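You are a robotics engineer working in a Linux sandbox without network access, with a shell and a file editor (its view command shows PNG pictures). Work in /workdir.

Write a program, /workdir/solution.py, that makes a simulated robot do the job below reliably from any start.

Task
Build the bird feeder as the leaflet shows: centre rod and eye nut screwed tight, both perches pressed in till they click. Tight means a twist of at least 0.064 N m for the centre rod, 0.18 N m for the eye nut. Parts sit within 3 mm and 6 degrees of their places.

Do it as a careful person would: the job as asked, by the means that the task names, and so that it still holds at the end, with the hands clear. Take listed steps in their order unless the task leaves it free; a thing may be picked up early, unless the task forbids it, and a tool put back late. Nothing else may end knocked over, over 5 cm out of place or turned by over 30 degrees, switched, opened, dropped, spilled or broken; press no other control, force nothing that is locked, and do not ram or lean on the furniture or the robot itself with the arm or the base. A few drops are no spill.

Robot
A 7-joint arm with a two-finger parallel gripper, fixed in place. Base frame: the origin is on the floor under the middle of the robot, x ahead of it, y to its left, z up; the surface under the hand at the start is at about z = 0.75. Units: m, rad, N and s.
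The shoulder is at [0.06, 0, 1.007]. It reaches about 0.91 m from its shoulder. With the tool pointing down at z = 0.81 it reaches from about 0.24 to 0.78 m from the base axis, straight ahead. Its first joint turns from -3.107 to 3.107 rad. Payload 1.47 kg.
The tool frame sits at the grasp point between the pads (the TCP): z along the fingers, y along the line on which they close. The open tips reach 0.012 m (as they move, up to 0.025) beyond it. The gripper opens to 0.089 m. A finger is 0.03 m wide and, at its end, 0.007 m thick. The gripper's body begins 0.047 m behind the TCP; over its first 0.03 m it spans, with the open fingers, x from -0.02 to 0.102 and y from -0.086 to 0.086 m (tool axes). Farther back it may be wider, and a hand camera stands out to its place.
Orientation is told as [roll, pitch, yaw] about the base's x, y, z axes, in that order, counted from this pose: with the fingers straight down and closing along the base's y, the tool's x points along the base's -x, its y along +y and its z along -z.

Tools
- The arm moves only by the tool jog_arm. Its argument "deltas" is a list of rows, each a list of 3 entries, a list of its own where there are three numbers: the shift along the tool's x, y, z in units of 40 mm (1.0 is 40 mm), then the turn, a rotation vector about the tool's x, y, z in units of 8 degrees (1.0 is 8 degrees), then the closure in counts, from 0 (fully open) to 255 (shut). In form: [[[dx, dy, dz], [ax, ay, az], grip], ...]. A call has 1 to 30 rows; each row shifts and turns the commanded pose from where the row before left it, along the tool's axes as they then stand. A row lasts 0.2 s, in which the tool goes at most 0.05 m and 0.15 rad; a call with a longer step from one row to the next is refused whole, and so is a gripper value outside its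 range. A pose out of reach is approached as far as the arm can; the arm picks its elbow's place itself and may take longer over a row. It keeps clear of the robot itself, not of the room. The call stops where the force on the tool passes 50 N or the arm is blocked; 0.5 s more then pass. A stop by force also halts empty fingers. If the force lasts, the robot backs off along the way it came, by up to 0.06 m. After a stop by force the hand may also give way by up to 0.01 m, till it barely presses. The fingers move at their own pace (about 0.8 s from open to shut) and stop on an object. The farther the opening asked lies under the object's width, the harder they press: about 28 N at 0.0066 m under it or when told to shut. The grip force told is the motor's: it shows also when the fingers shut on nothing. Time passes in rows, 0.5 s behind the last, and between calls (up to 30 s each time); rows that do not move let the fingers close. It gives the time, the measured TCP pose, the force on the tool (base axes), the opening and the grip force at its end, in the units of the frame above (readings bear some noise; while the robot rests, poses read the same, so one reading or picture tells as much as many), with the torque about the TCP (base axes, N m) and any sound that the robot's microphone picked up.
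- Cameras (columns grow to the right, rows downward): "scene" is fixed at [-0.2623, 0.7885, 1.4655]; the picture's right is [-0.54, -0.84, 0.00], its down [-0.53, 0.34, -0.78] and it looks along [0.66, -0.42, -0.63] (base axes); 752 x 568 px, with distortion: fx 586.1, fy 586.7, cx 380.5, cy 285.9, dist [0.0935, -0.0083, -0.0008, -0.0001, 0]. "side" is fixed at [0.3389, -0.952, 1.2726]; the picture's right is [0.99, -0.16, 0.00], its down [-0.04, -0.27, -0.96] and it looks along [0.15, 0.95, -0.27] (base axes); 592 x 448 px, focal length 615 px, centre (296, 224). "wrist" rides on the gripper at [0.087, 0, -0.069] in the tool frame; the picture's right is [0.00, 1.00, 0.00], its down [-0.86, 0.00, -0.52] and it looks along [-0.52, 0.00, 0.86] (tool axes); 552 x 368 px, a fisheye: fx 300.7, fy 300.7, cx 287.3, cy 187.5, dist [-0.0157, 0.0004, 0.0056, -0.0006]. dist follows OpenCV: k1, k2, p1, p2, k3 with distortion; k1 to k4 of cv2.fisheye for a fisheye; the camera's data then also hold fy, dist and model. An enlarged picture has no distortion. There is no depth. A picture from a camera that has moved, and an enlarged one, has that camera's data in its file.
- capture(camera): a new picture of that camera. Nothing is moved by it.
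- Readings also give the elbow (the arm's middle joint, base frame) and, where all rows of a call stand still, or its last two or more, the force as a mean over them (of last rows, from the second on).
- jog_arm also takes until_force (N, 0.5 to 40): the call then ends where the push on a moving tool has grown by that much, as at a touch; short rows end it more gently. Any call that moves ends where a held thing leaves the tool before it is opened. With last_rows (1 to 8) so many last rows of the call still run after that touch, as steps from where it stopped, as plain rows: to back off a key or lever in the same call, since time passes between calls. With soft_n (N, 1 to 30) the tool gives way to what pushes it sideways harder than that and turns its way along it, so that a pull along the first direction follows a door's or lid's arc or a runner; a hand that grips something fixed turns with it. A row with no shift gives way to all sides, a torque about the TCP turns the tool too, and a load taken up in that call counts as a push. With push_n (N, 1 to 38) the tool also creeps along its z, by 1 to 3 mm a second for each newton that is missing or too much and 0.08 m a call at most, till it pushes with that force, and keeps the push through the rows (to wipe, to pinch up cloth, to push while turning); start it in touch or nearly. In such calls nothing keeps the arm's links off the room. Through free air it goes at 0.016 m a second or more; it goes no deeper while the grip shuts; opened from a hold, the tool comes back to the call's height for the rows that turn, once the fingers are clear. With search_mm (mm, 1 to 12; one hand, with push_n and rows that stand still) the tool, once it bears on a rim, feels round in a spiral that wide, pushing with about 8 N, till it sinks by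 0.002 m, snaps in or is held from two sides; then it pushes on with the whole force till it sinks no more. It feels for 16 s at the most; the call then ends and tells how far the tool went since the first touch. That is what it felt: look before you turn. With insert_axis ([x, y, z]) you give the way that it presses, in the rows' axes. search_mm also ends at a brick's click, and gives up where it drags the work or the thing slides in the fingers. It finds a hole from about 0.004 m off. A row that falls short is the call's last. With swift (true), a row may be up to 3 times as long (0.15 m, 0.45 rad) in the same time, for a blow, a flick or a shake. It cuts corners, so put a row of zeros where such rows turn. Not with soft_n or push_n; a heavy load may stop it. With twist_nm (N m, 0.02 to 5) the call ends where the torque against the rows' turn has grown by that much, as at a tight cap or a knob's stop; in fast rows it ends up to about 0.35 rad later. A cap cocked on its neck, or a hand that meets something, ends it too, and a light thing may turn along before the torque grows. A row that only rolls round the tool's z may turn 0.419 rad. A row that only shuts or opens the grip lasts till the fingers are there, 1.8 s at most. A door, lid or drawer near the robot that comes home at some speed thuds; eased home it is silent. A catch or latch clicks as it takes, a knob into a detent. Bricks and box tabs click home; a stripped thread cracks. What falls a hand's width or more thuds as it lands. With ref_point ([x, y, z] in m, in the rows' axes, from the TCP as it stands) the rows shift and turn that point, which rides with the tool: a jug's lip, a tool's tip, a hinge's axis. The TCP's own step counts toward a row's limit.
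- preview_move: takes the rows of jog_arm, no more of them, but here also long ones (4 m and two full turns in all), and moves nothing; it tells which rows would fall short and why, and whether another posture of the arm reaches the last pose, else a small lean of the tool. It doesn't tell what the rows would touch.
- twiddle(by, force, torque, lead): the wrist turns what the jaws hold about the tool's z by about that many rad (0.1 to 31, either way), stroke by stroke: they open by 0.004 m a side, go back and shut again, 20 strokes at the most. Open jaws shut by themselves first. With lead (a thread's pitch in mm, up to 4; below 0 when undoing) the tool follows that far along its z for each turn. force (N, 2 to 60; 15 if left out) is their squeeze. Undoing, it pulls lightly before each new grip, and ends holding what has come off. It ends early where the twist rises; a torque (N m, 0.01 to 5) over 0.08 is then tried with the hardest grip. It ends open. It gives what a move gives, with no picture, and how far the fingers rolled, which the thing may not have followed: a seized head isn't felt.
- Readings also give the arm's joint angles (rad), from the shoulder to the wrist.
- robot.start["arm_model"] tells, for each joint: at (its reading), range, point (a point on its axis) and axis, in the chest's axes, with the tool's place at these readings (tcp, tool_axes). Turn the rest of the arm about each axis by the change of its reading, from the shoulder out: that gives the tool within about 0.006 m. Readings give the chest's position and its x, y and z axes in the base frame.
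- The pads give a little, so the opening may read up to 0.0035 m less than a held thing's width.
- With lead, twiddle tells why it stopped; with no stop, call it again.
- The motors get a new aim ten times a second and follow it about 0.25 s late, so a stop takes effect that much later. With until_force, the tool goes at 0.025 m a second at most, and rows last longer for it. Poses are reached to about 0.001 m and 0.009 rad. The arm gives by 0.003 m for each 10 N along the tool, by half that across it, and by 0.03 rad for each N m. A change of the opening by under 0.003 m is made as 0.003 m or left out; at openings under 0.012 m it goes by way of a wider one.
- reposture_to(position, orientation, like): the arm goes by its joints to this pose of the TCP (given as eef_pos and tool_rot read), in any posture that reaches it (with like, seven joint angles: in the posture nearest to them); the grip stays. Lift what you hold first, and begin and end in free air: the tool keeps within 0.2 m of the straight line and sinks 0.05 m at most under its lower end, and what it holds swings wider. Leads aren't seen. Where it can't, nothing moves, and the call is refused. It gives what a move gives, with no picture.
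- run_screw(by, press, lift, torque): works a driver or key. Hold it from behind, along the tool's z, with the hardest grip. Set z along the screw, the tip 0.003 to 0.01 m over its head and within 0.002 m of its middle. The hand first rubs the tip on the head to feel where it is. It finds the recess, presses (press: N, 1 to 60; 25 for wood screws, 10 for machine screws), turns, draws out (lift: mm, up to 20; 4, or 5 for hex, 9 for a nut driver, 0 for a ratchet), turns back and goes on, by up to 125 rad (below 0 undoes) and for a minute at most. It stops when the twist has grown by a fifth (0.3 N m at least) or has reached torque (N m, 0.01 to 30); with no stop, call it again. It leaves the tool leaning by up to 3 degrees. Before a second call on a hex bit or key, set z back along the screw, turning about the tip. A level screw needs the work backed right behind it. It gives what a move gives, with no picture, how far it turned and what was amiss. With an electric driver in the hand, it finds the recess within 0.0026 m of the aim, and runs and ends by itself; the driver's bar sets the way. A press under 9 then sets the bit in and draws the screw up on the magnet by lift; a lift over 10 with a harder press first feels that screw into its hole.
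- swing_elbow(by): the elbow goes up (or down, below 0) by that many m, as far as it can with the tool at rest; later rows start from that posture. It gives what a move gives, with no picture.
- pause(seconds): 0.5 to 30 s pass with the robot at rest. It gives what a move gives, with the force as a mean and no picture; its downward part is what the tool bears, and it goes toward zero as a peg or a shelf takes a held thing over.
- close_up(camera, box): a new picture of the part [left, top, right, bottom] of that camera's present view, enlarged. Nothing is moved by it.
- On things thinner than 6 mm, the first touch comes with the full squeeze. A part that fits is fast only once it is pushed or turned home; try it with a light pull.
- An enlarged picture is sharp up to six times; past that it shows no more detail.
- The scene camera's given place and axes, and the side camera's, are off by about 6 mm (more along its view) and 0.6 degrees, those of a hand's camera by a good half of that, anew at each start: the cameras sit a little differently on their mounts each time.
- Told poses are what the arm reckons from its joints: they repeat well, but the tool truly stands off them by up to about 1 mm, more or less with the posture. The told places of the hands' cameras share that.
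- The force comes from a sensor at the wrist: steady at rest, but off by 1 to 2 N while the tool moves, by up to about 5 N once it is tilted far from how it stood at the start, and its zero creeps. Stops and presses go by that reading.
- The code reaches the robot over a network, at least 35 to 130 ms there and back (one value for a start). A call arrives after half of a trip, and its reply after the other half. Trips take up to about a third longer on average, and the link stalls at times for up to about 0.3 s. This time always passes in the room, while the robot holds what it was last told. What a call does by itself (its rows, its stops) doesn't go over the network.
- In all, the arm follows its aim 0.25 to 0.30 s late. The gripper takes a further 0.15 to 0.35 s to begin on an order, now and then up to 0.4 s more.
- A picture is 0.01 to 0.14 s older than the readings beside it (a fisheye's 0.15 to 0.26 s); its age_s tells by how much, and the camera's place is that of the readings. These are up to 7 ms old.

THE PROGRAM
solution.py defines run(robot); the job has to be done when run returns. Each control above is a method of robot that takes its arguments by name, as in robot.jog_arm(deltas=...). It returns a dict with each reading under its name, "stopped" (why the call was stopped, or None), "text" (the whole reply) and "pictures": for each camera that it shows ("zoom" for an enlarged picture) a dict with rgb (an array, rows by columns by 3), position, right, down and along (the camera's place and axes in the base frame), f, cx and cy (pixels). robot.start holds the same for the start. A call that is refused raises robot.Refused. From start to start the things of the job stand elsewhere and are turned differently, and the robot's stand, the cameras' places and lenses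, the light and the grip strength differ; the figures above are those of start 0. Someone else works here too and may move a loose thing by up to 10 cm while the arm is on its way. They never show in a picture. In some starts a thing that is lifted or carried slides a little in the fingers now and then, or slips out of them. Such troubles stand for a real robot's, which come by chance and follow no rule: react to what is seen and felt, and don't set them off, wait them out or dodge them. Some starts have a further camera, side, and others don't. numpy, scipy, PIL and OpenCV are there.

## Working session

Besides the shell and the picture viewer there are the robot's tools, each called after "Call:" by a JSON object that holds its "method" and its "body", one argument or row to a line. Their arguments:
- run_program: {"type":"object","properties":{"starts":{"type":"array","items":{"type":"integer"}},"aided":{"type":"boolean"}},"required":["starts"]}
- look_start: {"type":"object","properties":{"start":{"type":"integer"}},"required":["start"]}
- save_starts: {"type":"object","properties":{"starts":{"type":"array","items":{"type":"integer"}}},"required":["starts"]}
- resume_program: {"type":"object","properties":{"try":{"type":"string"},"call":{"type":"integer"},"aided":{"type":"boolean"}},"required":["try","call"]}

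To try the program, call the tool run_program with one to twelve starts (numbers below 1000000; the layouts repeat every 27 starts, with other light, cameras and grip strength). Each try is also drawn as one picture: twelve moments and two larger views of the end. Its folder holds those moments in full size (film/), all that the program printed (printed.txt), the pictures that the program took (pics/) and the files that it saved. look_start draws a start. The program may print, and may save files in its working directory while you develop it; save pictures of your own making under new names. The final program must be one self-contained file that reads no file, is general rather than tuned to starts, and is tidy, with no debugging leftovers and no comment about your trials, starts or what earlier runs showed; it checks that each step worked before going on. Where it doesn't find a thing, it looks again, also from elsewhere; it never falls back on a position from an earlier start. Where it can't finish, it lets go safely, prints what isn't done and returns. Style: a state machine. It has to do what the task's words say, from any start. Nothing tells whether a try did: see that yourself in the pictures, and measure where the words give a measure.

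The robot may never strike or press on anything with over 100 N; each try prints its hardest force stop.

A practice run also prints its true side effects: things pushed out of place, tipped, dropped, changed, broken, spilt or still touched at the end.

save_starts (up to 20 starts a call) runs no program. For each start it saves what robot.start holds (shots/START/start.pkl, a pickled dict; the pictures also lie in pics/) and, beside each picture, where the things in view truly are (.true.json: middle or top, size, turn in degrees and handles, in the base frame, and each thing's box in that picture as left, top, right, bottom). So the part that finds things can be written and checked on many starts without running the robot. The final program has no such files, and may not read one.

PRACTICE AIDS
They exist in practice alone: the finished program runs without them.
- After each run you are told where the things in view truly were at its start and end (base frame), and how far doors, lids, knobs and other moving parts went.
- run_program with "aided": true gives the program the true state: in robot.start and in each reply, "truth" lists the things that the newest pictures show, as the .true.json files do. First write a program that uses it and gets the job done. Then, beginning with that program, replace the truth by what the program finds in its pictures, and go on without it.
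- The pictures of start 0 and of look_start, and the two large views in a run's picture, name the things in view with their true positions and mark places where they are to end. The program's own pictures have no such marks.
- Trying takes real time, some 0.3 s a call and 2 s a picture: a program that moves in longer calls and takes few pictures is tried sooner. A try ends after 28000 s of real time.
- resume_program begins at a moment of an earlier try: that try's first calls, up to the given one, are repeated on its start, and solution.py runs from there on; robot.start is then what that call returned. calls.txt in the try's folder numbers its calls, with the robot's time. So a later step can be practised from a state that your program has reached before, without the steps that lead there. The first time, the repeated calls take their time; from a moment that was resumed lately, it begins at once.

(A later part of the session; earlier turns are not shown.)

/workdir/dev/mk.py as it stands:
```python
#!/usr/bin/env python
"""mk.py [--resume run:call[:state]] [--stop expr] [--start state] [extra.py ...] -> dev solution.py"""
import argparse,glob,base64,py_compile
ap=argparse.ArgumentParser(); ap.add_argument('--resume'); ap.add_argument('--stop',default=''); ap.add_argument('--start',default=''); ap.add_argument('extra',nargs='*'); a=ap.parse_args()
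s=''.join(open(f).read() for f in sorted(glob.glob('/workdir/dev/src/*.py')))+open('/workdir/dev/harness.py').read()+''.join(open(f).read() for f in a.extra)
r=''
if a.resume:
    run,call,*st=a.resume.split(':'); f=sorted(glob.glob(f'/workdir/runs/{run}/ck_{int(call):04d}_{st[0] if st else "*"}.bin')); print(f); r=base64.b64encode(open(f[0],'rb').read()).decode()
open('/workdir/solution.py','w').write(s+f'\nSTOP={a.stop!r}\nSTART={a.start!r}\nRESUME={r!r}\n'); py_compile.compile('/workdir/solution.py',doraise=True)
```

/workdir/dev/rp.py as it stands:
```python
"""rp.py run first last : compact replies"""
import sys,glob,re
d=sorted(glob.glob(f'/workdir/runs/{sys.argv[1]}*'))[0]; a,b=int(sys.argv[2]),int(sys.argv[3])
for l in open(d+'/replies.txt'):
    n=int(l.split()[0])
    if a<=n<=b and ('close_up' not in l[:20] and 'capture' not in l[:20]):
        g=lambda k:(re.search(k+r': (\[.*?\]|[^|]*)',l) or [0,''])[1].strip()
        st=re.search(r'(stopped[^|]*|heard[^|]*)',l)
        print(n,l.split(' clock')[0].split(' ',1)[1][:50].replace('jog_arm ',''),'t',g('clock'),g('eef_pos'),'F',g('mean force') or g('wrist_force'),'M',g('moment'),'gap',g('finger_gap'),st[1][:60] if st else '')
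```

Call:
{"method": "resume_program", "body": {
  "try": "034_start2720",
  "call": 479
}}

```text
start 2720: the program ran to its end; ended at 1133 s after 186 calls; force stops 0; side effects: none; picture: runs/040_start2720/film.png
truly, at the start (base frame, m): seed wedge middle [0.357, 0.407, 0.78], turned -60.0 degrees; gable wall middle [0.5, 0.375, 0.82], turned -90.0 degrees; clear pane middle [0.593, 0.335, 0.796], turned -90.0 degrees; trough board middle [0.375, -0.26, 0.78], turned -90.0 degrees; seed cup middle [0.371, -0.148, 0.778], turned 74.0 degrees; gable wall middle [0.5, 0.295, 0.82], turned 90.0 degrees; clear pane middle [0.633, 0.335, 0.796], turned -90.0 degrees; trough board middle [0.415, -0.26, 0.78], turned -90.0 degrees; seed cup middle [0.367, -0.077, 0.778], turned -68.0 degrees; feeder roof middle [0.643, -0.305, 0.784], turned 74.0 degrees; centre rod middle [0.405, 0.215, 0.835], turned -90.0 degrees; perch middle [0.465, -0.27, 0.775], turned -90.0 degrees; perch middle [0.501, -0.27, 0.775], turned -90.0 degrees; eye nut middle [0.348, 0.143, 0.769], turned -165.0 degrees
truly, at the end (base frame, m): seed wedge middle [0.51, 0.041, 0.786], turned 90.0 degrees; gable wall middle [0.51, 0.097, 0.822], turned -90.0 degrees; clear pane middle [0.544, 0.04, 0.824], turned 90.0 degrees; trough board middle [0.375, -0.26, 0.78], turned -90.0 degrees; seed cup middle [0.371, -0.148, 0.778], turned 75.0 degrees; gable wall middle [0.51, -0.016, 0.822], turned 90.0 degrees; clear pane middle [0.475, 0.04, 0.824], turned -90.0 degrees; trough board middle [0.569, 0.04, 0.782], turned 90.0 degrees; seed cup middle [0.367, -0.077, 0.778], turned -68.0 degrees; feeder roof middle [0.643, -0.305, 0.784], turned 74.0 degrees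; centre rod middle [0.51, 0.04, 0.842], turned -90.0 degrees; perch middle [0.465, -0.27, 0.775], turned -90.0 degrees; perch middle [0.501, -0.27, 0.775], turned -90.0 degrees; eye nut middle [0.348, 0.143, 0.769], turned -165.0 degrees; feeder floor middle [0.51, 0.04, 0.778], turned -90.0 degrees; feeder project board middle [0.505, 0.04, 0.764], turned -90.0 degrees
First trough board: it slipped out of the fingers.
First trough board: it does not find the slot.
```

```bash
cd /workdir/runs; cut -c1-170 040*/trace.txt | tail -120
```

```text
    [479] t=804 take first trough board
    plan 15.12 False True 28 [44  0 14] [-0.97 -0.26  0.  ] 0.00 [0.16 0.99 0.06] [ 1.    0.03 -0.  ]
    hover 0.88 [-0.3   0.07 -0.03  0.11  0.05  0.21]
    gap 27.90 [-1.31 -0.87  1.99] [-1.04  0.43  0.96 -0.   -0.13 -0.06] None
    [486] t=820 lift first trough board
    in hand 0.81 0.81 118.00 [ 0.    0.   -0.17 -0.25 -0.49 -0.45 -0.5  -0.48] [ 0.    0.    0.    0.    0.27 -0.  ] 
    [490] t=823 carry first trough board
    SETBACK it slipped out of the fingers
    [491] t=826 recover first trough board
    [493] t=829 search first trough board
    find first trough board [597.16 105.77 793.6 ] 1214.12 1.22 0.89
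    [504] t=851 locate first trough board
    close [(948, 1.18, 0.72), (929, 1.1, 0.76), (911, 1.14, 0.72)]
    moved [  -0.3    -0.66    0.72    0.09   -0.46 -179.64] 
    [513] t=872 take first trough board
    plan 15.15 False True 28 [ 0  0 14] [0.5  0.87 0.  ] 0.00 [ 0.2  -0.98  0.08] [-1.   -0.03 -0.  ]
    hover 0.95 [ 0.91 -0.28 -0.23  0.17 -0.01  0.05]
    gap 27.90 [-0.42 -0.37  0.55] [ 0.07 -0.07  0.03 -0.05 -0.13 -0.19] None
    [519] t=891 lift first trough board
    in hand 0.85 0.85 83.00 [-0.   -0.19 -0.59 -0.   -0.   -0.   -0.   -0.  ] [-0.    0.    0.    0.    0.07  0.  ] 
    [523] t=894 carry first trough board
    [528] t=909 line_up first trough board
    in hand 0.66 0.66 195.00 [ 0.03 -0.07 -0.18  0.03  0.03  0.03  0.03  0.03] [ 0.   -0.   -0.    0.    0.07  0.  ] 
    [531] t=910 set_down first trough board
    poke 8.78 [ 0.5  -0.07 10.74  0.12  8.06 -0.36] [-1.8 -2.1  3.6] 27.90 stopped in row 13: t
    poke 8.58 [ 0.2   0.13 10.54  0.12  8.06 -0.36] [-1.7 -2.2  3.3] 27.90 stopped in row 10: t
    poke 8.68 [-0.11  0.93 10.64  0.12  8.06 -0.36] [-1.5 -2.2  3.4] 27.90 stopped in row 10: t
    poke 8.48 [-0.64 -0.3  10.46  0.13  8.12 -0.26] [-1.3 -2.2  3.1] 27.90 stopped in row 10: t
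    poke 8.58 [-0.32  2.23 10.53  0.12  8.06 -0.36] [-1.6 -2.   3. ] 27.90 stopped in row 11: t
    poke 8.48 [-0.5  -0.27 10.44  0.12  8.06 -0.36] [-1.8 -2.1  3.3] 27.90 stopped in row 12: t
    poke 8.48 [ 0.19  1.63 10.44  0.12  8.06 -0.36] [-1.5 -2.1  2.9] 27.90 stopped in row 12: t
    poke 8.38 [ 0.18  3.23 10.33  0.12  8.06 -0.36] [-1.7 -2.2  3.2] 27.90 stopped in row 10: t
    poke 8.78 [ 0.41 -1.67 10.74  0.12  8.06 -0.36] [-1.6 -2.2  3.2] 27.90 stopped in row 13: t
    poke 8.58 [ 0.21 -1.77 10.54  0.12  8.06 -0.36] [-1.7 -2.2  3.3] 27.90 stopped in row 10: t
    poke 8.08 [-0.03  4.83 10.03  0.12  8.06 -0.36] [-1.3 -1.7  2.8] 27.90 stopped in row 13: t
    poke 8.50 [ 0.54 -2.96 10.58 -0.07  8.52 -0.38] [-1.7 -2.   3.5] 27.90 stopped in row 14: t
    poke 8.10 [ 0.15  4.01 10.18 -0.06  8.58 -0.28] [-1.6 -2.   3.2] 27.90 stopped in row 14: t
    poke 8.70 [ 0.3  -3.59 10.8  -0.06  8.58 -0.28] [-1.7 -2.   3.3] 27.90 stopped in row 15: t
    poke 8.10 [ 0.03  5.51 10.18 -0.06  8.58 -0.28] [-1.6 -2.1  3. ] 27.90 stopped in row 15: t
    poke 8.70 [ 0.1  -3.99 10.8  -0.06  8.58 -0.28] [-1.5 -2.1  3. ] 27.90 stopped in row 15: t
    poke 8.00 [-0.57  6.51 10.08 -0.06  8.58 -0.28] [-1.3 -2.1  3. ] 27.90 stopped in row 16: t
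    SETBACK it does not find the slot
    [567] t=984 recover first trough board
    [569] t=987 measure first trough board
    in hand 0.44 0.66 190.00 [ 0.23  0.11 -0.04  0.23  0.23  0.23  0.23  0.23] [ 1.63 -0.   -2.61  0.   -4.09  0.  ] 
    NOTE mended False [286.   -92.84  65.96]
    [572] t=988 carry first trough board
    [574] t=991 line_up first trough board
    in hand 0.68 0.68 201.00 [ 0.   -0.08 -0.23  0.    0.    0.    0.    0.  ] [ 0.   -0.   -0.    0.   -0.13  0.  ] 
    [577] t=992 set_down first trough board
    poke 9.97 [ 0.17  0.26 11.92  0.02  8.   -0.44] [-1.5 -1.9  2.9] 27.90 stopped in row 12: t
    poke 9.82 [ 0.17 -0.05 11.76  0.13  7.97 -0.43] [-1.4 -2.3  2.9] 27.90 stopped in row 9: th
    poke 9.75 [-0.38  0.84 11.71 -0.04  8.05 -0.34] [-1.6 -2.2  3.2] 27.90 stopped in row 9: th
    poke 9.90 [ 0.17 -0.74 11.84  0.07  7.99 -0.44] [-1.7 -2.2  3.2] 27.90 stopped in row 10: t
    poke 9.80 [-0.38  1.63 11.76  0.08  8.04 -0.33] [-1.6 -2.1  3.2] 27.90 stopped in row 10: t
    poke 10.10 [-0.22 -1.75 12.04  0.07  7.99 -0.44] [-1.5 -2.3  3.3] 27.90 stopped in row 10: t
    poke 9.70 [-0.25  2.65 11.64  0.07  7.99 -0.44] [-1.8 -2.5  3.4] 27.90 stopped in row 11: t
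    poke 9.70 [-0.78  3.21 11.66  0.32  8.06 -0.34] [-1.3 -2.   3. ] 27.90 stopped in row 9: th
    poke 9.90 [-0.45 -1.89 11.86  0.31  8.04 -0.33] [-1.7 -2.2  3.2] 27.90 stopped in row 12: t
    poke 10.09 [-0.75 -2.49 12.05  0.31  8.01 -0.33] [-1.5 -2.3  3. ] 27.90 stopped in row 9: th
    poke 2.09 [-0.85  4.12  4.04  0.31  8.01 -0.44] [-1.3 -2.3  3.3] 27.90 stopped in row 17: t
    righted 0.90 [-1.3   3.83  0.85 -0.26 -0.17 -0.33] [-1.5 -2.2  3.4] 27.90 stopped in row 7: th
    [602] t=1041 locate first trough board
    seen at 0.66 0.72 [ 0.28  0.21 -0.03  0.19 -0.08 -0.43]
    moved [-0.24  2.95 -1.95 -0.18 -0.03 -0.01] 
    [610] t=1055 take first trough board
    plan 5.57 True False 6 [68.  0. 18.] [-0.5   0.   -0.87] 0.00 [ 0.99  0.12 -0.  ] [ 0. -0.  1.]
    hover 0.60 [ 0.04 -0.39 -0.05 -0.01  0.17 -0.25]
    gap 6.00 [-1.21 -2.18  0.99] [ 0.32  0.95  0.06 -0.06  0.21 -0.03] None
    [616] t=1067 lift first trough board
    in hand 0.69 0.72 187.00 [ 0.05  0.02 -0.04] [ 0.21  0.    2.56 -0.   -0.03  0.  ] 
    [620] t=1070 carry first trough board
    [625] t=1083 line_up first trough board
    floor 0.96 147.52 [ 0.32  0.72 -0.11  0.02 -0.   -0.02]
    in hand 0.83 0.71 54.00 [0.01 0.29 0.12] [ 2.16  0.   14.37  0.   -6.    0.  ] 
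    [629] t=1084 measure first trough board
    in hand 0.84 0.84 211.47 [ 0.   -0.13 -0.45] [ 0.    0.   -0.    0.    0.17  0.  ] 
    [634] t=1091 carry first trough board
    [637] t=1098 line_up first trough board
    floor 0.96 154.69 [-0.08  0.17 -0.06  0.01  0.    0.06]
    in hand 0.81 0.85 56.00 [ 0.04 -0.06 -0.04] [-0.07 -0.   -1.93  0.    0.98  0.  ] 
    [641] t=1099 measure first trough board
    in hand 0.84 0.84 183.50 [-0.   -0.12 -0.36] [ 0.    0.   -0.    0.    0.26  0.  ] 
    [646] t=1106 carry first trough board
    [649] t=1113 line_up first trough board
    floor 0.97 148.45 [0.   0.03 0.12 0.01 0.02 0.02]
    in hand 0.77 0.76 82.00 [ 0.03  0.07 -0.19] [ 6.54  0.    8.28  0.   -2.57  0.  ] 
    [653] t=1114 tilt_in first trough board
    stage 8.31 [  4.69  -2.65   8.63 -12.09  -2.24   0.03] [-0.3 -0.3  1.6] 6.00 
    stage 6.77 [  0.39  -0.25   7.1  -12.51  -2.45  -0.14] [-3.5 -2.4  1.4] 6.00 
    stage 3.15 [-0.04  1.13  3.14  0.08 -0.29  0.31] [ 0.3 -2.2  0.5] 6.00 
    down -0.42 [-0.11  0.18 -0.42  0.03 -0.18  0.16] [ 0.4 -0.3  0.5] 6.00 
    [658] t=1122 release first trough board
    [660] t=1125 check first trough board
    floor 0.95 186.93 [ 0.22  0.13 -0.08 -0.03 -0.03 -0.11]
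    check 2 0.79 158.00 [ 0.15 -0.22 -0.92  0.   -0.25  0.21] 
    [665] t=1133 choose first trough board
    [665] t=1133 locate second trough board
    end 1132.60
```

```bash
cd /workdir/dev; ./strip.py /tmp/final.py; ./mk.py; wc -l /workdir/solution.py /tmp/final.py; cp -r src old/src_041
```

```text
leftover 491         likeness = max(np.trace(place[:3, :3].T @ pose[:3, :3] @ twin[:3, :3]) for twin in self.twins)
undefined set()
2695 lines
  2826 /workdir/solution.py
  2695 /tmp/final.py
  5521 total
```

Call:
{"method": "run_program", "body": {
  "starts": [2724,5419,5420,5400,5401,5402,5403,5404]
}}

```text
start 2724: the program ran to its end; ended at 1400 s after 896 calls; force stops 0; side effects: none; picture: runs/041_start2724/film.png
truly, at the start (base frame, m): seed wedge middle [0.464, 0.523, 0.78], turned -61.0 degrees; gable wall middle [0.194, 0.583, 0.82], turned -45.0 degrees; clear pane middle [0.289, 0.621, 0.796], turned -45.0 degrees; trough board middle [0.555, 0.046, 0.78], turned -45.0 degrees; seed cup middle [0.486, 0.112, 0.778], turned -146.0 degrees; gable wall middle [0.251, 0.527, 0.82], turned 135.0 degrees; clear pane middle [0.317, 0.649, 0.796], turned -45.0 degrees; trough board middle [0.583, 0.074, 0.78], turned -45.0 degrees; seed cup middle [0.326, 0.257, 0.778], turned 150.0 degrees; feeder roof middle [0.742, 0.199, 0.788], turned 135.0 degrees; centre rod middle [0.24, 0.403, 0.835], turned -45.0 degrees; perch middle [0.626, 0.103, 0.775], turned -45.0 degrees; perch middle [0.651, 0.128, 0.775], turned -45.0 degrees; eye nut middle [0.265, 0.465, 0.769], turned -174.0 degrees
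truly, at the end (base frame, m): seed wedge middle [0.439, 0.354, 0.786], turned -45.0 degrees; gable wall middle [0.399, 0.394, 0.822], turned -46.0 degrees; clear pane middle [0.463, 0.377, 0.824], turned -46.0 degrees; trough board middle [0.396, 0.313, 0.782], turned -46.0 degrees; seed cup middle [0.373, 0.421, 0.784], turned -154.0 degrees; gable wall middle [0.478, 0.314, 0.822], turned 134.0 degrees; clear pane middle [0.414, 0.331, 0.824], turned -46.0 degrees; trough board middle [0.481, 0.395, 0.782], turned -46.0 degrees; seed cup middle [0.504, 0.287, 0.784], turned -166.0 degrees; feeder roof middle [0.438, 0.355, 0.872], turned -46.0 degrees; centre rod middle [0.438, 0.354, 0.842], turned -46.0 degrees; perch middle [0.378, 0.295, 0.793], turned -46.0 degrees; perch middle [0.498, 0.413, 0.793], turned -46.0 degrees; eye nut middle [0.438, 0.354, 0.925], turned 84.0 degrees; feeder floor middle [0.438, 0.354, 0.778], turned -46.0 degrees; feeder project board middle [0.435, 0.35, 0.764], turned -45.0 degrees
Centre rod: tight at 0.13 N m.
First perch: it has clicked.
Second perch: it has clicked.
Eye nut: tight at 0.26 N m.
The bird feeder is built.

start 5419: the program ran to its end; ended at 1367 s after 906 calls; force stops 0; side effects: none; picture: runs/041_start5419/film.png
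truly, at the start (base frame, m): seed wedge middle [0.051, 0.512, 0.78], turned 149.0 degrees; gable wall middle [0.159, 0.548, 0.82], turned -45.0 degrees; clear pane middle [0.253, 0.585, 0.796], turned -45.0 degrees; trough board middle [0.52, 0.011, 0.78], turned -45.0 degrees; seed cup middle [0.217, 0.31, 0.778], turned 55.0 degrees; gable wall middle [0.216, 0.491, 0.82], turned 135.0 degrees; clear pane middle [0.281, 0.614, 0.796], turned -45.0 degrees; trough board middle [0.548, 0.039, 0.78], turned -45.0 degrees; seed cup middle [0.327, 0.165, 0.778], turned -21.0 degrees; feeder roof middle [0.741, 0.164, 0.788], turned -71.0 degrees; centre rod middle [0.205, 0.368, 0.835], turned -45.0 degrees; perch middle [0.59, 0.067, 0.775], turned -45.0 degrees; perch middle [0.616, 0.093, 0.775], turned -45.0 degrees; eye nut middle [0.423, 0.511, 0.768], turned 151.0 degrees; feeder floor middle [0.403, 0.318, 0.778], turned -45.0 degrees; feeder project board middle [0.4, 0.315, 0.764], turned -45.0 degrees
truly, at the end (base frame, m): seed wedge middle [0.402, 0.319, 0.786], turned 135.0 degrees; gable wall middle [0.363, 0.359, 0.822], turned -45.0 degrees; clear pane middle [0.427, 0.343, 0.824], turned -45.0 degrees; trough board middle [0.361, 0.277, 0.782], turned -45.0 degrees; seed cup middle [0.469, 0.253, 0.784], turned 168.0 degrees; gable wall middle [0.442, 0.279, 0.822], turned 135.0 degrees; clear pane middle [0.379, 0.294, 0.824], turned -45.0 degrees; trough board middle [0.444, 0.36, 0.782], turned -45.0 degrees; seed cup middle [0.335, 0.385, 0.784], turned -60.0 degrees; feeder roof middle [0.403, 0.319, 0.872], turned -45.0 degrees; centre rod middle [0.403, 0.319, 0.842], turned -45.0 degrees; perch middle [0.343, 0.259, 0.793], turned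 -45.0 degrees; perch middle [0.462, 0.378, 0.793], turned -45.0 degrees; eye nut middle [0.403, 0.319, 0.925], turned -114.0 degrees; feeder floor middle [0.403, 0.319, 0.778], turned -45.0 degrees; feeder project board middle [0.4, 0.315, 0.764], turned -45.0 degrees
Centre rod: tight at 0.11 N m.
Second pane: it does not go in.
First perch: it has clicked.
Second perch: it has clicked.
Eye nut: tight at 0.28 N m.
The bird feeder is built.

start 5420: the program ran to its end; ended at 1344 s after 852 calls; force stops 0; side effects: none; picture: runs/041_start5420/film.png
truly, at the start (base frame, m): seed wedge middle [0.357, 0.407, 0.78], turned -60.0 degrees; gable wall middle [0.5, 0.375, 0.82], turned -90.0 degrees; clear pane middle [0.593, 0.335, 0.796], turned -90.0 degrees; trough board middle [0.375, -0.26, 0.78], turned -90.0 degrees; seed cup middle [0.371, -0.148, 0.778], turned 75.0 degrees; gable wall middle [0.5, 0.295, 0.82], turned 90.0 degrees; clear pane middle [0.633, 0.335, 0.796], turned -90.0 degrees; trough board middle [0.415, -0.26, 0.78], turned -90.0 degrees; seed cup middle [0.367, -0.077, 0.778], turned -68.0 degrees; feeder roof middle [0.643, -0.304, 0.784], turned 74.0 degrees; centre rod middle [0.405, 0.215, 0.835], turned -90.0 degrees; perch middle [0.465, -0.27, 0.775], turned -90.0 degrees; perch middle [0.501, -0.27, 0.775], turned -90.0 degrees; eye nut middle [0.348, 0.143, 0.769], turned -165.0 degrees; feeder floor middle [0.51, 0.04, 0.778], turned -90.0 degrees; feeder project board middle [0.505, 0.04, 0.764], turned -90.0 degrees
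truly, at the end (base frame, m): seed wedge middle [0.509, 0.04, 0.786], turned 90.0 degrees; gable wall middle [0.51, 0.096, 0.822], turned -90.0 degrees; clear pane middle [0.544, 0.039, 0.824], turned -90.0 degrees; trough board middle [0.45, 0.039, 0.782], turned 90.0 degrees; seed cup middle [0.509, -0.055, 0.784], turned 145.0 degrees; gable wall middle [0.509, -0.017, 0.822], turned 90.0 degrees; clear pane middle [0.476, 0.04, 0.824], turned -90.0 degrees; trough board middle [0.568, 0.039, 0.782], turned -90.0 degrees; seed cup middle [0.509, 0.133, 0.784], turned 171.0 degrees; feeder roof middle [0.509, 0.039, 0.872], turned -90.0 degrees; centre rod middle [0.509, 0.039, 0.842], turned -90.0 degrees; perch middle [0.425, 0.04, 0.793], turned -90.0 degrees; perch middle [0.593, 0.039, 0.793], turned -90.0 degrees; eye nut middle [0.509, 0.039, 0.925], turned -60.0 degrees; feeder floor middle [0.509, 0.039, 0.778], turned -90.0 degrees; feeder project board middle [0.505, 0.04, 0.764], turned -90.0 degrees
Centre rod: tight at 0.13 N m.
First perch: it has clicked.
Second perch: it has clicked.
Eye nut: tight at 0.34 N m.
The bird feeder is built.

start 5400: the program ran to its end; ended at 1484 s after 954 calls; force stops 0; side effects: none; picture: runs/041_start5400/film.png
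truly, at the start (base frame, m): seed wedge middle [0.185, 0.66, 0.78], turned -163.0 degrees; gable wall middle [0.23, 0.619, 0.82], turned -45.0 degrees; clear pane middle [0.324, 0.656, 0.796], turned -45.0 degrees; trough board middle [0.59, 0.081, 0.78], turned -45.0 degrees; seed cup middle [0.56, 0.256, 0.778], turned 34.0 degrees; gable wall middle [0.286, 0.562, 0.82], turned 135.0 degrees; clear pane middle [0.352, 0.684, 0.796], turned -45.0 degrees; trough board middle [0.619, 0.11, 0.78], turned -45.0 degrees; seed cup middle [0.503, 0.565, 0.778], turned 60.0 degrees; feeder roof middle [0.776, 0.214, 0.79], turned 148.0 degrees; centre rod middle [0.276, 0.438, 0.835], turned -45.0 degrees; perch middle [0.661, 0.138, 0.775], turned -45.0 degrees; perch middle [0.687, 0.163, 0.775], turned -45.0 degrees; eye nut middle [0.215, 0.424, 0.769], turned -27.0 degrees
truly, at the end (base frame, m): seed wedge middle [0.474, 0.389, 0.786], turned 135.0 degrees; gable wall middle [0.434, 0.429, 0.822], turned -45.0 degrees; clear pane middle [0.498, 0.414, 0.824], turned 135.0 degrees; trough board middle [0.432, 0.347, 0.782], turned 135.0 degrees; seed cup middle [0.407, 0.455, 0.784], turned -133.0 degrees; gable wall middle [0.514, 0.35, 0.822], turned 136.0 degrees; clear pane middle [0.45, 0.366, 0.824], turned 135.0 degrees; trough board middle [0.515, 0.431, 0.782], turned 135.0 degrees; seed cup middle [0.541, 0.323, 0.784], turned -120.0 degrees; feeder roof middle [0.474, 0.389, 0.872], turned 135.0 degrees; centre rod middle [0.474, 0.389, 0.842], turned -45.0 degrees; perch middle [0.415, 0.329, 0.793], turned -45.0 degrees; perch middle [0.533, 0.449, 0.793], turned -45.0 degrees; eye nut middle [0.474, 0.389, 0.925], turned -102.0 degrees; feeder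 floor middle [0.474, 0.389, 0.778], turned -45.0 degrees; feeder project board middle [0.47, 0.385, 0.764], turned -45.0 degrees
Centre rod: tight at 0.15 N m.
First seed cup: it has moved.
First seed cup: it is not where it was.
First perch: it has clicked.
Second perch: it has clicked.
Eye nut: tight at 0.29 N m.
The bird feeder is built.

start 5401: the program ran to its end; ended at 1544 s after 995 calls; force stops 0; side effects: none; picture: runs/041_start5401/film.png
truly, at the start (base frame, m): seed wedge middle [0.374, 0.527, 0.78], turned -133.0 degrees; gable wall middle [0.159, 0.548, 0.82], turned -45.0 degrees; clear pane middle [0.253, 0.585, 0.796], turned -45.0 degrees; trough board middle [0.52, 0.011, 0.78], turned -45.0 degrees; seed cup middle [0.299, 0.228, 0.778], turned -150.0 degrees; gable wall middle [0.216, 0.491, 0.82], turned 135.0 degrees; clear pane middle [0.281, 0.614, 0.796], turned -45.0 degrees; trough board middle [0.548, 0.039, 0.78], turned -45.0 degrees; seed cup middle [0.631, 0.374, 0.767], turned -45.0 degrees; feeder roof middle [0.655, 0.189, 0.79], turned -45.0 degrees; centre rod middle [0.205, 0.368, 0.835], turned -45.0 degrees; perch middle [0.59, 0.067, 0.775], turned -45.0 degrees; perch middle [0.616, 0.093, 0.775], turned -45.0 degrees; eye nut middle [0.351, 0.186, 0.771], turned 160.0 degrees; feeder floor middle [0.403, 0.318, 0.778], turned -45.0 degrees; feeder project board middle [0.4, 0.315, 0.764], turned -45.0 degrees
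truly, at the end (base frame, m): seed wedge middle [0.402, 0.318, 0.786], turned 135.0 degrees; gable wall middle [0.363, 0.359, 0.822], turned -45.0 degrees; clear pane middle [0.426, 0.343, 0.824], turned 135.0 degrees; trough board middle [0.361, 0.277, 0.782], turned 135.0 degrees; seed cup middle [0.337, 0.386, 0.784], turned -54.0 degrees; gable wall middle [0.442, 0.279, 0.822], turned 135.0 degrees; clear pane middle [0.379, 0.295, 0.824], turned 134.0 degrees; trough board middle [0.444, 0.36, 0.782], turned 135.0 degrees; seed cup middle [0.469, 0.252, 0.784], turned 21.0 degrees; feeder roof middle [0.402, 0.32, 0.872], turned -45.0 degrees; centre rod middle [0.402, 0.319, 0.842], turned -45.0 degrees; perch middle [0.343, 0.26, 0.793], turned -45.0 degrees; perch middle [0.462, 0.378, 0.793], turned -45.0 degrees; eye nut middle [0.402, 0.319, 0.925], turned 157.0 degrees; feeder floor middle [0.402, 0.319, 0.778], turned -45.0 degrees; feeder project board middle [0.4, 0.315, 0.764], turned -45.0 degrees
Centre rod: tight at 0.17 N m.
Seed wedge: it slipped out of the fingers.
First perch: it has clicked.
Second perch: it has clicked.
Eye nut: tight at 0.37 N m.
The bird feeder is built.

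start 5402: the program ran to its end; ended at 1506 s after 980 calls; force stops 0; side effects: none; picture: runs/041_start5402/film.png
truly, at the start (base frame, m): seed wedge middle [0.057, 0.665, 0.78], turned -140.0 degrees; gable wall middle [0.088, 0.619, 0.82], turned -45.0 degrees; clear pane middle [0.182, 0.656, 0.796], turned -45.0 degrees; trough board middle [0.449, 0.081, 0.78], turned -45.0 degrees; seed cup middle [0.322, 0.195, 0.778], turned -165.0 degrees; gable wall middle [0.145, 0.562, 0.82], turned 135.0 degrees; clear pane middle [0.211, 0.684, 0.796], turned -45.0 degrees; trough board middle [0.477, 0.11, 0.78], turned -45.0 degrees; seed cup middle [0.502, 0.506, 0.766], turned 139.0 degrees; feeder roof middle [0.649, 0.266, 0.79], turned 51.0 degrees; centre rod middle [0.134, 0.438, 0.835], turned -45.0 degrees; perch middle [0.52, 0.138, 0.775], turned -45.0 degrees; perch middle [0.545, 0.163, 0.775], turned -45.0 degrees; eye nut middle [0.525, 0.441, 0.758], turned 55.0 degrees; feeder floor middle [0.332, 0.389, 0.778], turned -45.0 degrees; feeder project board middle [0.329, 0.385, 0.764], turned -45.0 degrees
truly, at the end (base frame, m): seed wedge middle [0.333, 0.39, 0.786], turned 134.0 degrees; gable wall middle [0.293, 0.429, 0.822], turned -45.0 degrees; clear pane middle [0.357, 0.413, 0.824], turned 134.0 degrees; trough board middle [0.29, 0.348, 0.782], turned -45.0 degrees; seed cup middle [0.266, 0.457, 0.784], turned 60.0 degrees; gable wall middle [0.372, 0.349, 0.822], turned 135.0 degrees; clear pane middle [0.308, 0.366, 0.824], turned 135.0 degrees; trough board middle [0.374, 0.431, 0.782], turned -45.0 degrees; seed cup middle [0.399, 0.323, 0.784], turned -135.0 degrees; feeder roof middle [0.332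, 0.39, 0.872], turned 135.0 degrees; centre rod middle [0.333, 0.389, 0.842], turned -46.0 degrees; perch middle [0.273, 0.33, 0.793], turned -45.0 degrees; perch middle [0.392, 0.448, 0.793], turned -45.0 degrees; eye nut middle [0.333, 0.389, 0.925], turned -104.0 degrees; feeder floor middle [0.333, 0.389, 0.778], turned -45.0 degrees; feeder project board middle [0.329, 0.385, 0.764], turned -45.0 degrees
Centre rod: tight at 0.14 N m.
Seed wedge: the arm was stopped: stopped in row 24: the arm was blocked (arm near the robot's body); the commanded pose is now the measured one.
First perch: it has clicked.
Second perch: it has clicked.
Eye nut: tight at 0.28 N m.
The bird feeder is built.

start 5403: the program ran to its end; ended at 1309 s after 801 calls; force stops 0; side effects: none; picture: runs/041_start5403/film.png
truly, at the start (base frame, m): seed wedge middle [0.24, 0.325, 0.78], turned -43.0 degrees; gable wall middle [0.088, 0.689, 0.82], turned -45.0 degrees; clear pane middle [0.182, 0.727, 0.796], turned -45.0 degrees; trough board middle [0.449, 0.152, 0.78], turned -45.0 degrees; seed cup middle [0.332, 0.227, 0.778], turned -138.0 degrees; gable wall middle [0.145, 0.633, 0.82], turned 135.0 degrees; clear pane middle [0.211, 0.755, 0.796], turned -45.0 degrees; trough board middle [0.477, 0.18, 0.78], turned -45.0 degrees; seed cup middle [0.385, 0.284, 0.778], turned -45.0 degrees; feeder roof middle [0.585, 0.33, 0.79], turned -45.0 degrees; centre rod middle [0.134, 0.509, 0.835], turned -45.0 degrees; perch middle [0.52, 0.209, 0.775], turned -45.0 degrees; perch middle [0.545, 0.234, 0.775], turned -45.0 degrees; eye nut middle [-0.05, 0.619, 0.769], turned -67.0 degrees; feeder floor middle [0.332, 0.46, 0.778], turned -45.0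 degrees; feeder project board middle [0.329, 0.456, 0.764], turned -45.0 degrees
truly, at the end (base frame, m): seed wedge middle [0.333, 0.459, 0.786], turned -45.0 degrees; gable wall middle [0.293, 0.498, 0.822], turned -45.0 degrees; clear pane middle [0.357, 0.482, 0.824], turned -45.0 degrees; trough board middle [0.291, 0.417, 0.782], turned 135.0 degrees; seed cup middle [0.267, 0.526, 0.784], turned 90.0 degrees; gable wall middle [0.372, 0.419, 0.822], turned 134.0 degrees; clear pane middle [0.309, 0.435, 0.824], turned -45.0 degrees; trough board middle [0.374, 0.5, 0.782], turned 135.0 degrees; seed cup middle [0.399, 0.392, 0.784], turned -9.0 degrees; feeder roof middle [0.333, 0.459, 0.872], turned 135.0 degrees; centre rod middle [0.333, 0.459, 0.842], turned -45.0 degrees; perch middle [0.273, 0.4, 0.793], turned -45.0 degrees; perch middle [0.392, 0.518, 0.793], turned -45.0 degrees; eye nut middle [0.333, 0.459, 0.925], turned 75.0 degrees; feeder floor middle [0.333, 0.459, 0.778], turned -45.0 degrees; feeder project board middle [0.329, 0.456, 0.764], turned -45.0 degrees
Centre rod: tight at 0.13 N m.
First perch: it has clicked.
Second perch: it has clicked.
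Eye nut: tight at 0.28 N m.
The bird feeder is built.

start 5404: the program ran to its end; ended at 1492 s after 951 calls; force stops 0; side effects: none; picture: runs/041_start5404/film.png
truly, at the start (base frame, m): seed wedge middle [0.175, 0.488, 0.78], turned -67.0 degrees; gable wall middle [0.23, 0.619, 0.82], turned -45.0 degrees; clear pane middle [0.324, 0.656, 0.796], turned -45.0 degrees; trough board middle [0.59, 0.081, 0.78], turned -45.0 degrees; seed cup middle [0.405, 0.234, 0.778], turned -13.0 degrees; gable wall middle [0.286, 0.562, 0.82], turned 135.0 degrees; clear pane middle [0.352, 0.684, 0.796], turned -45.0 degrees; trough board middle [0.619, 0.11, 0.78], turned -45.0 degrees; seed cup middle [0.593, -0.012, 0.766], turned -43.0 degrees; feeder roof middle [0.805, 0.22, 0.79], turned -114.0 degrees; centre rod middle [0.276, 0.438, 0.835], turned -45.0 degrees; perch middle [0.661, 0.138, 0.775], turned -45.0 degrees; perch middle [0.687, 0.163, 0.775], turned -45.0 degrees; eye nut middle [0.416, 0.622, 0.769], turned -146.0 degrees
truly, at the end (base frame, m): seed wedge middle [0.474, 0.389, 0.786], turned -46.0 degrees; gable wall middle [0.435, 0.429, 0.822], turned -46.0 degrees; clear pane middle [0.498, 0.413, 0.824], turned -46.0 degrees; trough board middle [0.432, 0.347, 0.782], turned 134.0 degrees; seed cup middle [0.539, 0.322, 0.784], turned 49.0 degrees; gable wall middle [0.513, 0.348, 0.822], turned 134.0 degrees; clear pane middle [0.45, 0.364, 0.824], turned -46.0 degrees; trough board middle [0.516, 0.43, 0.782], turned 134.0 degrees; seed cup middle [0.408, 0.455, 0.784], turned 89.0 degrees; feeder roof middle [0.473, 0.389, 0.872], turned -46.0 degrees; centre rod middle [0.474, 0.389, 0.842],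 turned 98.0 degrees; perch middle [0.414, 0.33, 0.793], turned -46.0 degrees; perch middle [0.534, 0.447, 0.793], turned -46.0 degrees; eye nut middle [0.474, 0.389, 0.925], turned -23.0 degrees; feeder floor middle [0.474, 0.389, 0.778], turned -46.0 degrees; feeder project board middle [0.47, 0.385, 0.764], turned -45.0 degrees
Centre rod: tight at 0.12 N m.
Seed wedge: it has moved.
Seed wedge: it has moved.
First perch: it has clicked.
Second perch: it has clicked.
Eye nut: tight at 0.35 N m.
The bird feeder is built.
```

```bash
cd /workdir/dev; cat sb.py | head -40; python3 sb.py 041 | cut -c1-220 | head -60
```

```text
import re,sys,glob
for d in sorted(sum([glob.glob(f'/workdir/runs/{r}*') for r in sys.argv[1:]],[])):
    head=''; out=[]; last=None
    for l in open(d+'/trace.txt'):
        m=re.match(r'\s+\[(\d+)\] t=(\d+) (\w+) (.*)',l)
        if m: head=f'{m.group(1)} {m.group(3)} {m.group(4)}'
        elif re.search('SETBACK|GIVE UP|thud|crack|Error|NOTE',l):
            if (l,head.split()[1:])!=last: out.append(head+': '+l.strip()[:90])
            last=(l,head.split()[1:])
    print(d.split('/')[-1],l.strip(),*out,sep='\n   ')
041_start2724
   end 1400.00
041_start5400
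   end 1483.80
   521 take first seed cup: SETBACK it has moved
   528 locate first seed cup: SETBACK it is not where it was
041_start5401
   end 1544.00
   165 carry seed wedge: SETBACK it slipped out of the fingers
   331 measure first pane: NOTE mended True [-0.2  34.34 31.85]
   395 measure second pane: NOTE mended True [  0.28 -33.88  31.7 ]
041_start5402
   end 1506.40
   155 take seed wedge: SETBACK the arm was stopped: stopped in row 24: the arm was blocked (arm near the robot's 
   184 measure seed wedge: NOTE mended True [ 0.36 -0.17 13.03]
   198 measure seed wedge: NOTE mended True [ 0.33  0.06 13.12]
   321 lift first pane: NOTE put back
041_start5403
   end 1309.10
041_start5404
   end 1491.60
   155 take seed wedge: SETBACK it has moved
   163 locate seed wedge: SETBACK it has moved
   244 measure first gable wall: NOTE mended True [56.2  -0.23  5.81]
041_start5419
   end 1367.30
   346 slide_in second pane: SETBACK it does not go in
   350 measure second pane: NOTE mended True [  0.55 -34.    32.02]
041_start5420
   end 1344.00
```

```bash
cd /workdir/runs; grep -n -B14 -A8 "SETBACK" 041_start5402/trace.txt | cut -c1-200; grep -n -B10 -A12 "SETBACK" 041_start5419/trace.txt | cut -c1-200
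```

```text
36-    stroke 2 1.473 [-0.04, -0.02, -0.03] -1.76 [  -0.66    0.65   -1.75   -0.73    0.13 -166.78] [-0.2  0.2  0.1] 12.10 
37-    stroke 12 1.456 [-0.04, 0.05, -0.09] -6.76 [   0.89    1.21   -6.76    0.02    0.21 -165.17] [-0.2 -0.6  0.2] 12.10 stopped in row 16: t
38-    [127] t=254 tighten centre rod
39-    twist 0.01 [(9, 5), (10, 8), (10, 8), (7, 5), (10, 7), (14, 11)]
40-    [139] t=265 release centre rod
41-    [141] t=268 check centre rod
42-    floor 0.94 396.03 [ 0.19  0.67  0.04 -0.01 -0.01 -0.05]
43-    check 3 0.81 298.01 [-0.05 -0.76 -0.19  0.23  0.12 -0.  ] 
44-    [148] t=282 choose centre rod
45-    [148] t=282 locate seed wedge
46-    close [(996, 1.16, 0.9), (996, 1.16, 0.9), (904, 1.15, 0.9)]
47-    moved [ 0.03  0.69  0.34  0.51  0.15 -0.14] 
48-    [155] t=295 take seed wedge
49-    plan 5.18 True False 36 [37.   0.   6.5] [-0.71  0.   -0.71] 0.00 [-0.    0.01  1.  ] [ 0. -0.  1.]
50:    SETBACK the arm was stopped: stopped in row 24: the arm was blocked (arm near the robot's body); the commanded pose is now the measured one
51-    [157] t=306 recover seed wedge
52-    [159] t=308 locate seed wedge
53-    close [(1024, 1.19, 0.9), (1023, 1.19, 0.9), (927, 1.19, 0.9)]
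54-    moved [-0.3   0.01 -0.02  0.04 -0.02 -0.03] 
55-    [165] t=315 take seed wedge
56-    plan 5.21 True False 36 [37.   0.   6.5] [-0.71  0.   -0.71] 0.00 [-0.    0.01  1.  ] [ 0. -0.  1.]
57-    hover 0.88 [-0.63 -0.72  0.49  0.22  0.27 -0.02]
58-    gap 36.00 [0.18 0.11 0.58] [ 0.87 -0.23 -0.01  0.03 -0.07  0.01] None
146-    floor 0.94 334.00 [-0.36  0.25  0.06  0.02  0.01  0.  ]
147-    in hand 0.86 0.86 239.39 [ 0.03  0.03 -0.23] [-0.    0.    0.   -0.    2.47 -0.  ] 
148-    [333] t=522 measure second pane
149-    in hand 0.91 0.91 367.35 [-0.   -0.   -0.44] [-0.    0.    0.   -0.    3.35 -0.  ] 
150-    [338] t=528 carry second pane
151-    [341] t=536 line_up second pane
152-    floor 0.94 342.97 [-0.21 -0.23 -0.06  0.01  0.01  0.01]
153-    in hand 0.85 0.85 234.39 [-0.    0.   -0.31] [-0.    0.    0.   -0.    0.34 -0.  ] 
154-    [346] t=537 slide_in second pane
155-    (-1.5, (-1.4, 0.6), (-1, 8.6)) 70.62 [ 1.3  -2.66 70.7  -0.14 -4.27 -0.18] [-1.2 -0.7  1.8] 2.70 stopped in row 2: th
156:    SETBACK it does not go in
157-    [349] t=541 recover second pane
158-    [350] t=543 measure second pane
159-    in hand 0.45 0.90 365.30 [0.45 0.45 0.03] [-1.86  0.    2.36 -0.    4.49 -0.  ] 
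160-    NOTE mended True [  0.55 -34.    32.02]
161-    [355] t=548 carry second pane
162-    [358] t=556 line_up second pane
163-    floor 0.94 325.92 [-0.15  0.22  0.01  0.    0.   -0.03]
164-    in hand 0.86 0.86 232.39 [ 0.    0.   -0.31] [ 0.    0.    0.   -0.    0.04 -0.  ] 
165-    [363] t=557 slide_in second pane
166-    down 0.24 [ 0.72  0.    0.24  0.06 -0.34  0.05] [-1.   0.4  3.3] 2.70 
167-    [373] t=570 release second pane
168-    [375] t=573 check second pane
```

View /workdir/runs/041_start5402/film.png

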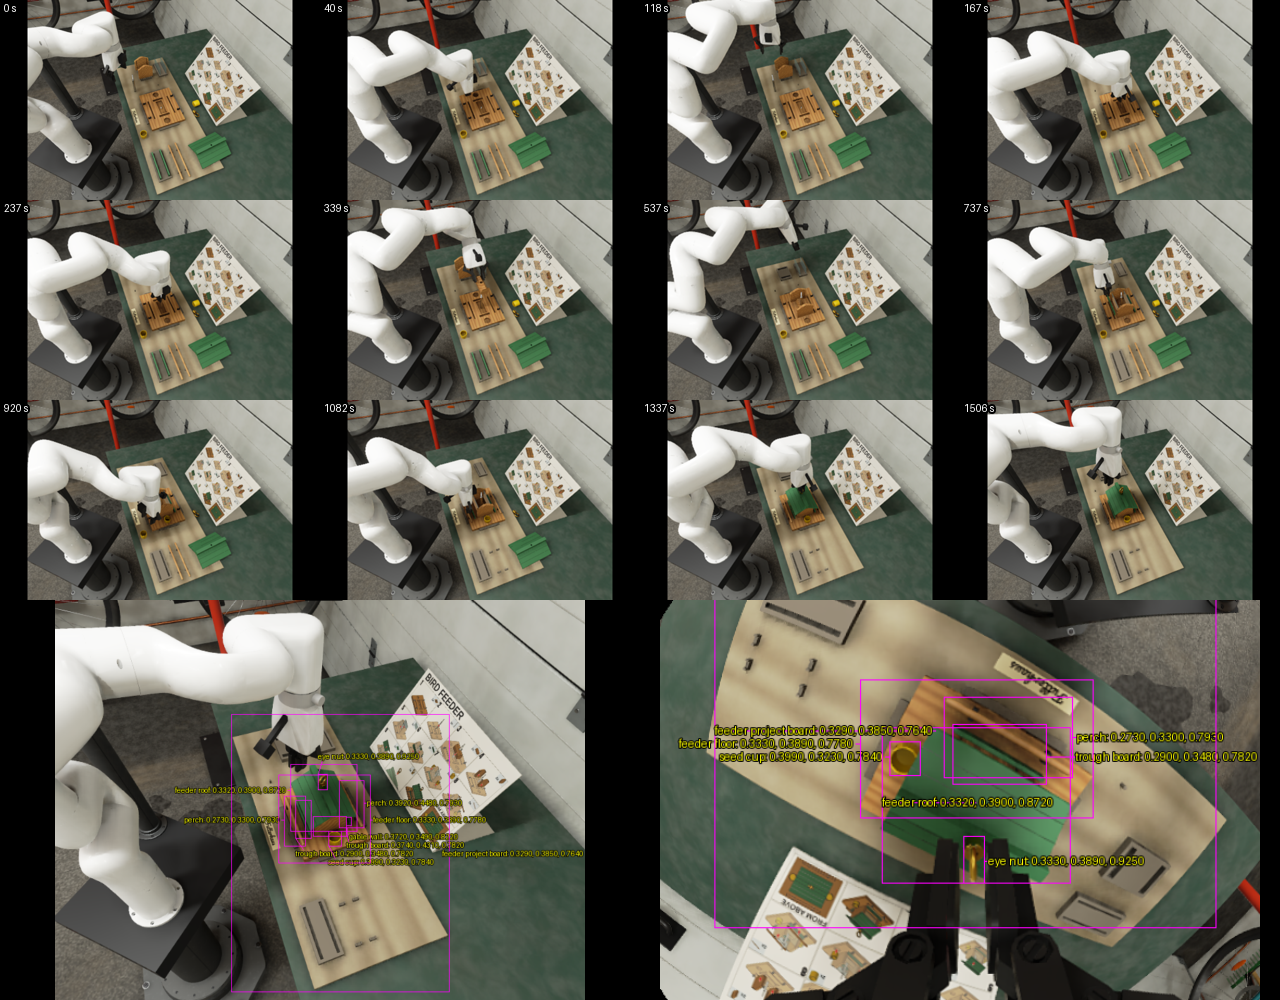

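```bash
cd /workdir/dev; python3 rp.py 041_start5402 153 159 | cut -c1-330; grep -l "near the robot" ../runs/*/printed.txt | wc -l; grep -l "near the robot" ../runs/*/printed.txt; sed -n 1,62p src/d_arm.py
```

```text
153 {} 16 t 294.3 [0.0413, 0.685, 0.9347] F [0.1, 0.0, 0.0] M [-0.01, 0.02, -0.01] gap 0.016 
154 {} 1 t 295.1 [0.0418, 0.6847, 0.9343] F [0.02, 0.06, 0.03] M [-0.02, 0.02, 0.0] gap 0.016 
156 {} 1 t 300.3 [0.0418, 0.6847, 0.9342] F [-0.04, 0.06, 0.02] M [-0.03, -0.01, 0.0] gap 0.052 
157 {} 25 t 305.5 [0.0258, 0.641, 0.8912] F [-0.1, -0.1, 0.0] M [0.0, 0.0, -0.01] gap 0.052 stopped in row 24: the arm was blocked (arm near the robot's
158 {} 1 t 306.4 [0.0266, 0.6409, 0.8913] F [0.07, -0.09, 0.17] M [-0.02, 0.01, -0.01] gap 0.052 
159 {} 5 t 308.0 [0.0249, 0.6426, 0.9219] F [0.0, 0.1, -0.1] M [-0.02, -0.01, -0.01] gap 0.052 
2
../runs/031_start2702/printed.txt
../runs/041_start5402/printed.txt
# ----------------------------------------------------------------------------------------------
# The arm
# ----------------------------------------------------------------------------------------------
class Setback(Exception):
    """A step did not go as planned."""


class Lost(Setback):
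    """A part is not where it was thought to be."""


class Short(Setback):
    """The arm has fallen short of its aim, without touching anything."""


class Refusal(Setback):
    """The robot has refused a call, and nothing has moved."""


class Kinematics:
    """The arm's joint model, for telling which poses it reaches and how the wrist has to turn."""

    def __init__(self, start):
        model = start["arm_model"]
        chest = shift(np.array(start["chest position"]) * 1000)
        chest[:3, :3] = np.array(start["chest axes"]).T
        self.zero = np.array(model["at"])
        self.low, self.high = np.array(model["range"]).T
        self.points = apply(chest, np.array(model["point"]) * 1000)
        self.axes = np.array([unit(chest[:3, :3] @ axis) for axis in model["axis"]])
        self.tool = chest @ frame(np.array(model["tcp"]) * 1000, *model["tool_axes"][1:])

    def forward(self, joints):
        """The tool's pose, and how it moves with each joint."""
        pose = np.eye(4)
        points, axes = np.empty((2, 7, 3))
        for k in range(7):
            points[k], axes[k] = apply(pose, self.points[k]), pose[:3, :3] @ self.axes[k]
            step = turn(self.axes[k] * (joints[k] - self.zero[k]))
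            step[:3, 3] = self.points[k] - step[:3, :3] @ self.points[k]
            pose = pose @ step
        pose = pose @ self.tool
        return pose, np.vstack([np.cross(axes, pose[:3, 3] - points).T / 300, axes.T])

    def solve(self, pose, seed=None):
        """Joint angles with the elbow up that reach the pose with room to spare, or None."""
        if seed is None:
            bearing = heading(pose[:3, 3] - 250 * pose[:3, 2] - self.points[0])
            seed = np.array([bearing, 0.4, 0, 1.5, 0, 1.1, 0])
            seed[6] = rotation_vector(inverse(self.forward(seed)[0]) @ pose)[2]
        joints = np.array(seed, float)
        moving = [0, 1, 3, 4, 5, 6]
        for _ in range(30):
            now, slopes = self.forward(joints)
            error = np.concatenate([(pose - now)[:3, 3] / 300, cv2.Rodrigues(pose[:3, :3] @ now[:3, :3].T)[0][:, 0]])
            if np.linalg.norm(error) < 1e-3:
                joints[6] = (joints[6] + np.pi) % (2 * np.pi) - np.pi
                roomy = (joints > self.low + 0.1).all() and (joints < self.high - 0.1).all()
                return joints if roomy and joints[3] > 0.6 and abs(joints[4]) < 2.0 else None
            slopes = slopes[:, moving]
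            step = np.linalg.solve(slopes.T @ slopes + 1e-3 * np.eye(6), slopes.T @ error)
            joints[moving] += step * min(1.0, 0.5 / np.abs(step).max())
```

```bash
cd /workdir/dev; grep -E "^(154|157|158|168|169|170) " ../runs/041_start5402/replies.txt | cut -c1-700; grep -B3 -A3 "near the robot" ../runs/031_start2702/printed.txt | cut -c1-200; grep -n "near the robot" ../runs/*/trace.txt | cut -c1-150
```

```text
154 jog_arm {} 1 clock: 295.1 | eef_pos: [0.0418, 0.6847, 0.9343] | tool_rot: [-0.002, 0.141, -0.956] | wrist_force: [0.1, 0.0, 0.2] | mean force: [0.02, 0.06, 0.03] | moment: [-0.02, 0.02, 0.0] | finger_gap: 0.016 | grip_force: 0.1 | joint angles: [1.421, 0.723, 0.243, 1.154, -0.087, 1.164, -0.56] | elbow: [0.0821, 0.231, 1.1931] | joints allow a turn about the tool's z of: [3.84, -2.618] | chest position: [-0.0001, 0.0001, 1.007] | chest axes: [[1.0, 0.0, 0.0], [0.0, 1.0, 0.0], [0.0, 0.0, 1.0]]
157 jog_arm {} 25 clock: 305.5 | eef_pos: [0.0258, 0.641, 0.8912] | tool_rot: [0.113, 0.755, -2.323] | wrist_force: [-0.1, -0.1, 0.0] | moment: [0.0, 0.0, -0.01] | finger_gap: 0.052 | grip_force: 0.1 | joint angles: [1.981, 0.506, -0.223, 1.765, -0.913, 0.757, 1.677] | elbow: [-0.0042, 0.176, 1.2379] | joints allow a turn about the tool's z of: [0.0, -4.712] | chest position: [-0.0001, 0.0001, 1.007] | chest axes: [[1.0, 0.0, 0.0], [0.0, 1.0, 0.0], [0.0, 0.0, 1.0]] | stops so far: 1 | stopped in row 24: the arm was blocked (arm near the robot's body); the commanded pose is now the measured one
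158 jog_arm {} 1 clock: 306.4 | eef_pos: [0.0266, 0.6409, 0.8913] | tool_rot: [0.113, 0.755, -2.323] | wrist_force: [-0.1, -0.1, 0.3] | mean force: [0.07, -0.09, 0.17] | moment: [-0.02, 0.01, -0.01] | finger_gap: 0.052 | grip_force: 0.1 | joint angles: [1.981, 0.506, -0.223, 1.765, -0.913, 0.757, 1.677] | elbow: [-0.0042, 0.176, 1.2379] | joints allow a turn about the tool's z of: [0.0, -4.712] | chest position: [-0.0001, 0.0001, 1.007] | chest axes: [[1.0, 0.0, 0.0], [0.0, 1.0, 0.0], [0.0, 0.0, 1.0]] | stops so far: 1
168 jog_arm {} 2 clock: 326.1 | eef_pos: [0.0256, 0.6377, 0.8454] | tool_rot: [0.014, 0.787, -2.426] | wrist_force: [0.2, 0.0, 0.3] | mean force: [0.1, -0.05, 0.37] | moment: [-0.03, 0.05, 0.01] | finger_gap: 0.052 | grip_force: 0.1 | joint angles: [1.922, 0.564, -0.161, 1.801, -1.08, 0.696, 1.929] | elbow: [-0.0009, 0.191, 1.2268] | joints allow a turn about the tool's z of: [0.175, -5.061] | chest position: [-0.0001, 0.0001, 1.007] | chest axes: [[1.0, 0.0, 0.0], [0.0, 1.0, 0.0], [0.0, 0.0, 1.0]] | stops so far: 1
169 close_up {'camera': 'wrist', 'box': [236, 113, 328, 299]} 0 2.82 times; it has an f, cx and cy of its own
170 jog_arm {'until_force': 5} 10 clock: 328.8 | eef_pos: [0.0255, 0.6387, 0.7974] | tool_rot: [0.016, 0.787, -2.426] | wrist_force: [0.3, 0.0, 0.3] | moment: [-0.04, 0.07, 0.02] | finger_gap: 0.052 | grip_force: 0.0 | joint angles: [1.929, 0.667, -0.176, 1.778, -1.141, 0.648, 2.026] | elbow: [-0.0091, 0.2109, 1.205] | joints allow a turn about the tool's z of: [0.175, -5.061] | chest position: [-0.0001, 0.0001, 1.007] | chest axes: [[1.0, 0.0, 0.0], [0.0, 1.0, 0.0], [0.0, 0.0, 1.0]] | stops so far: 1
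Centre rod: tight at 0.14 N m.
Seed wedge: the arm was stopped: stopped in row 23: the arm was blocked (arm near the robot's body); the commanded pose is now the measured one.
First perch: it has clicked.
Second perch: it has clicked.
Eye nut: tight at 0.29 N m.
../runs/041_start5402/trace.txt:50:    SETBACK the arm was stopped: stopped in row 24: the arm was blocked (arm near the robot's body); the commanded 
```

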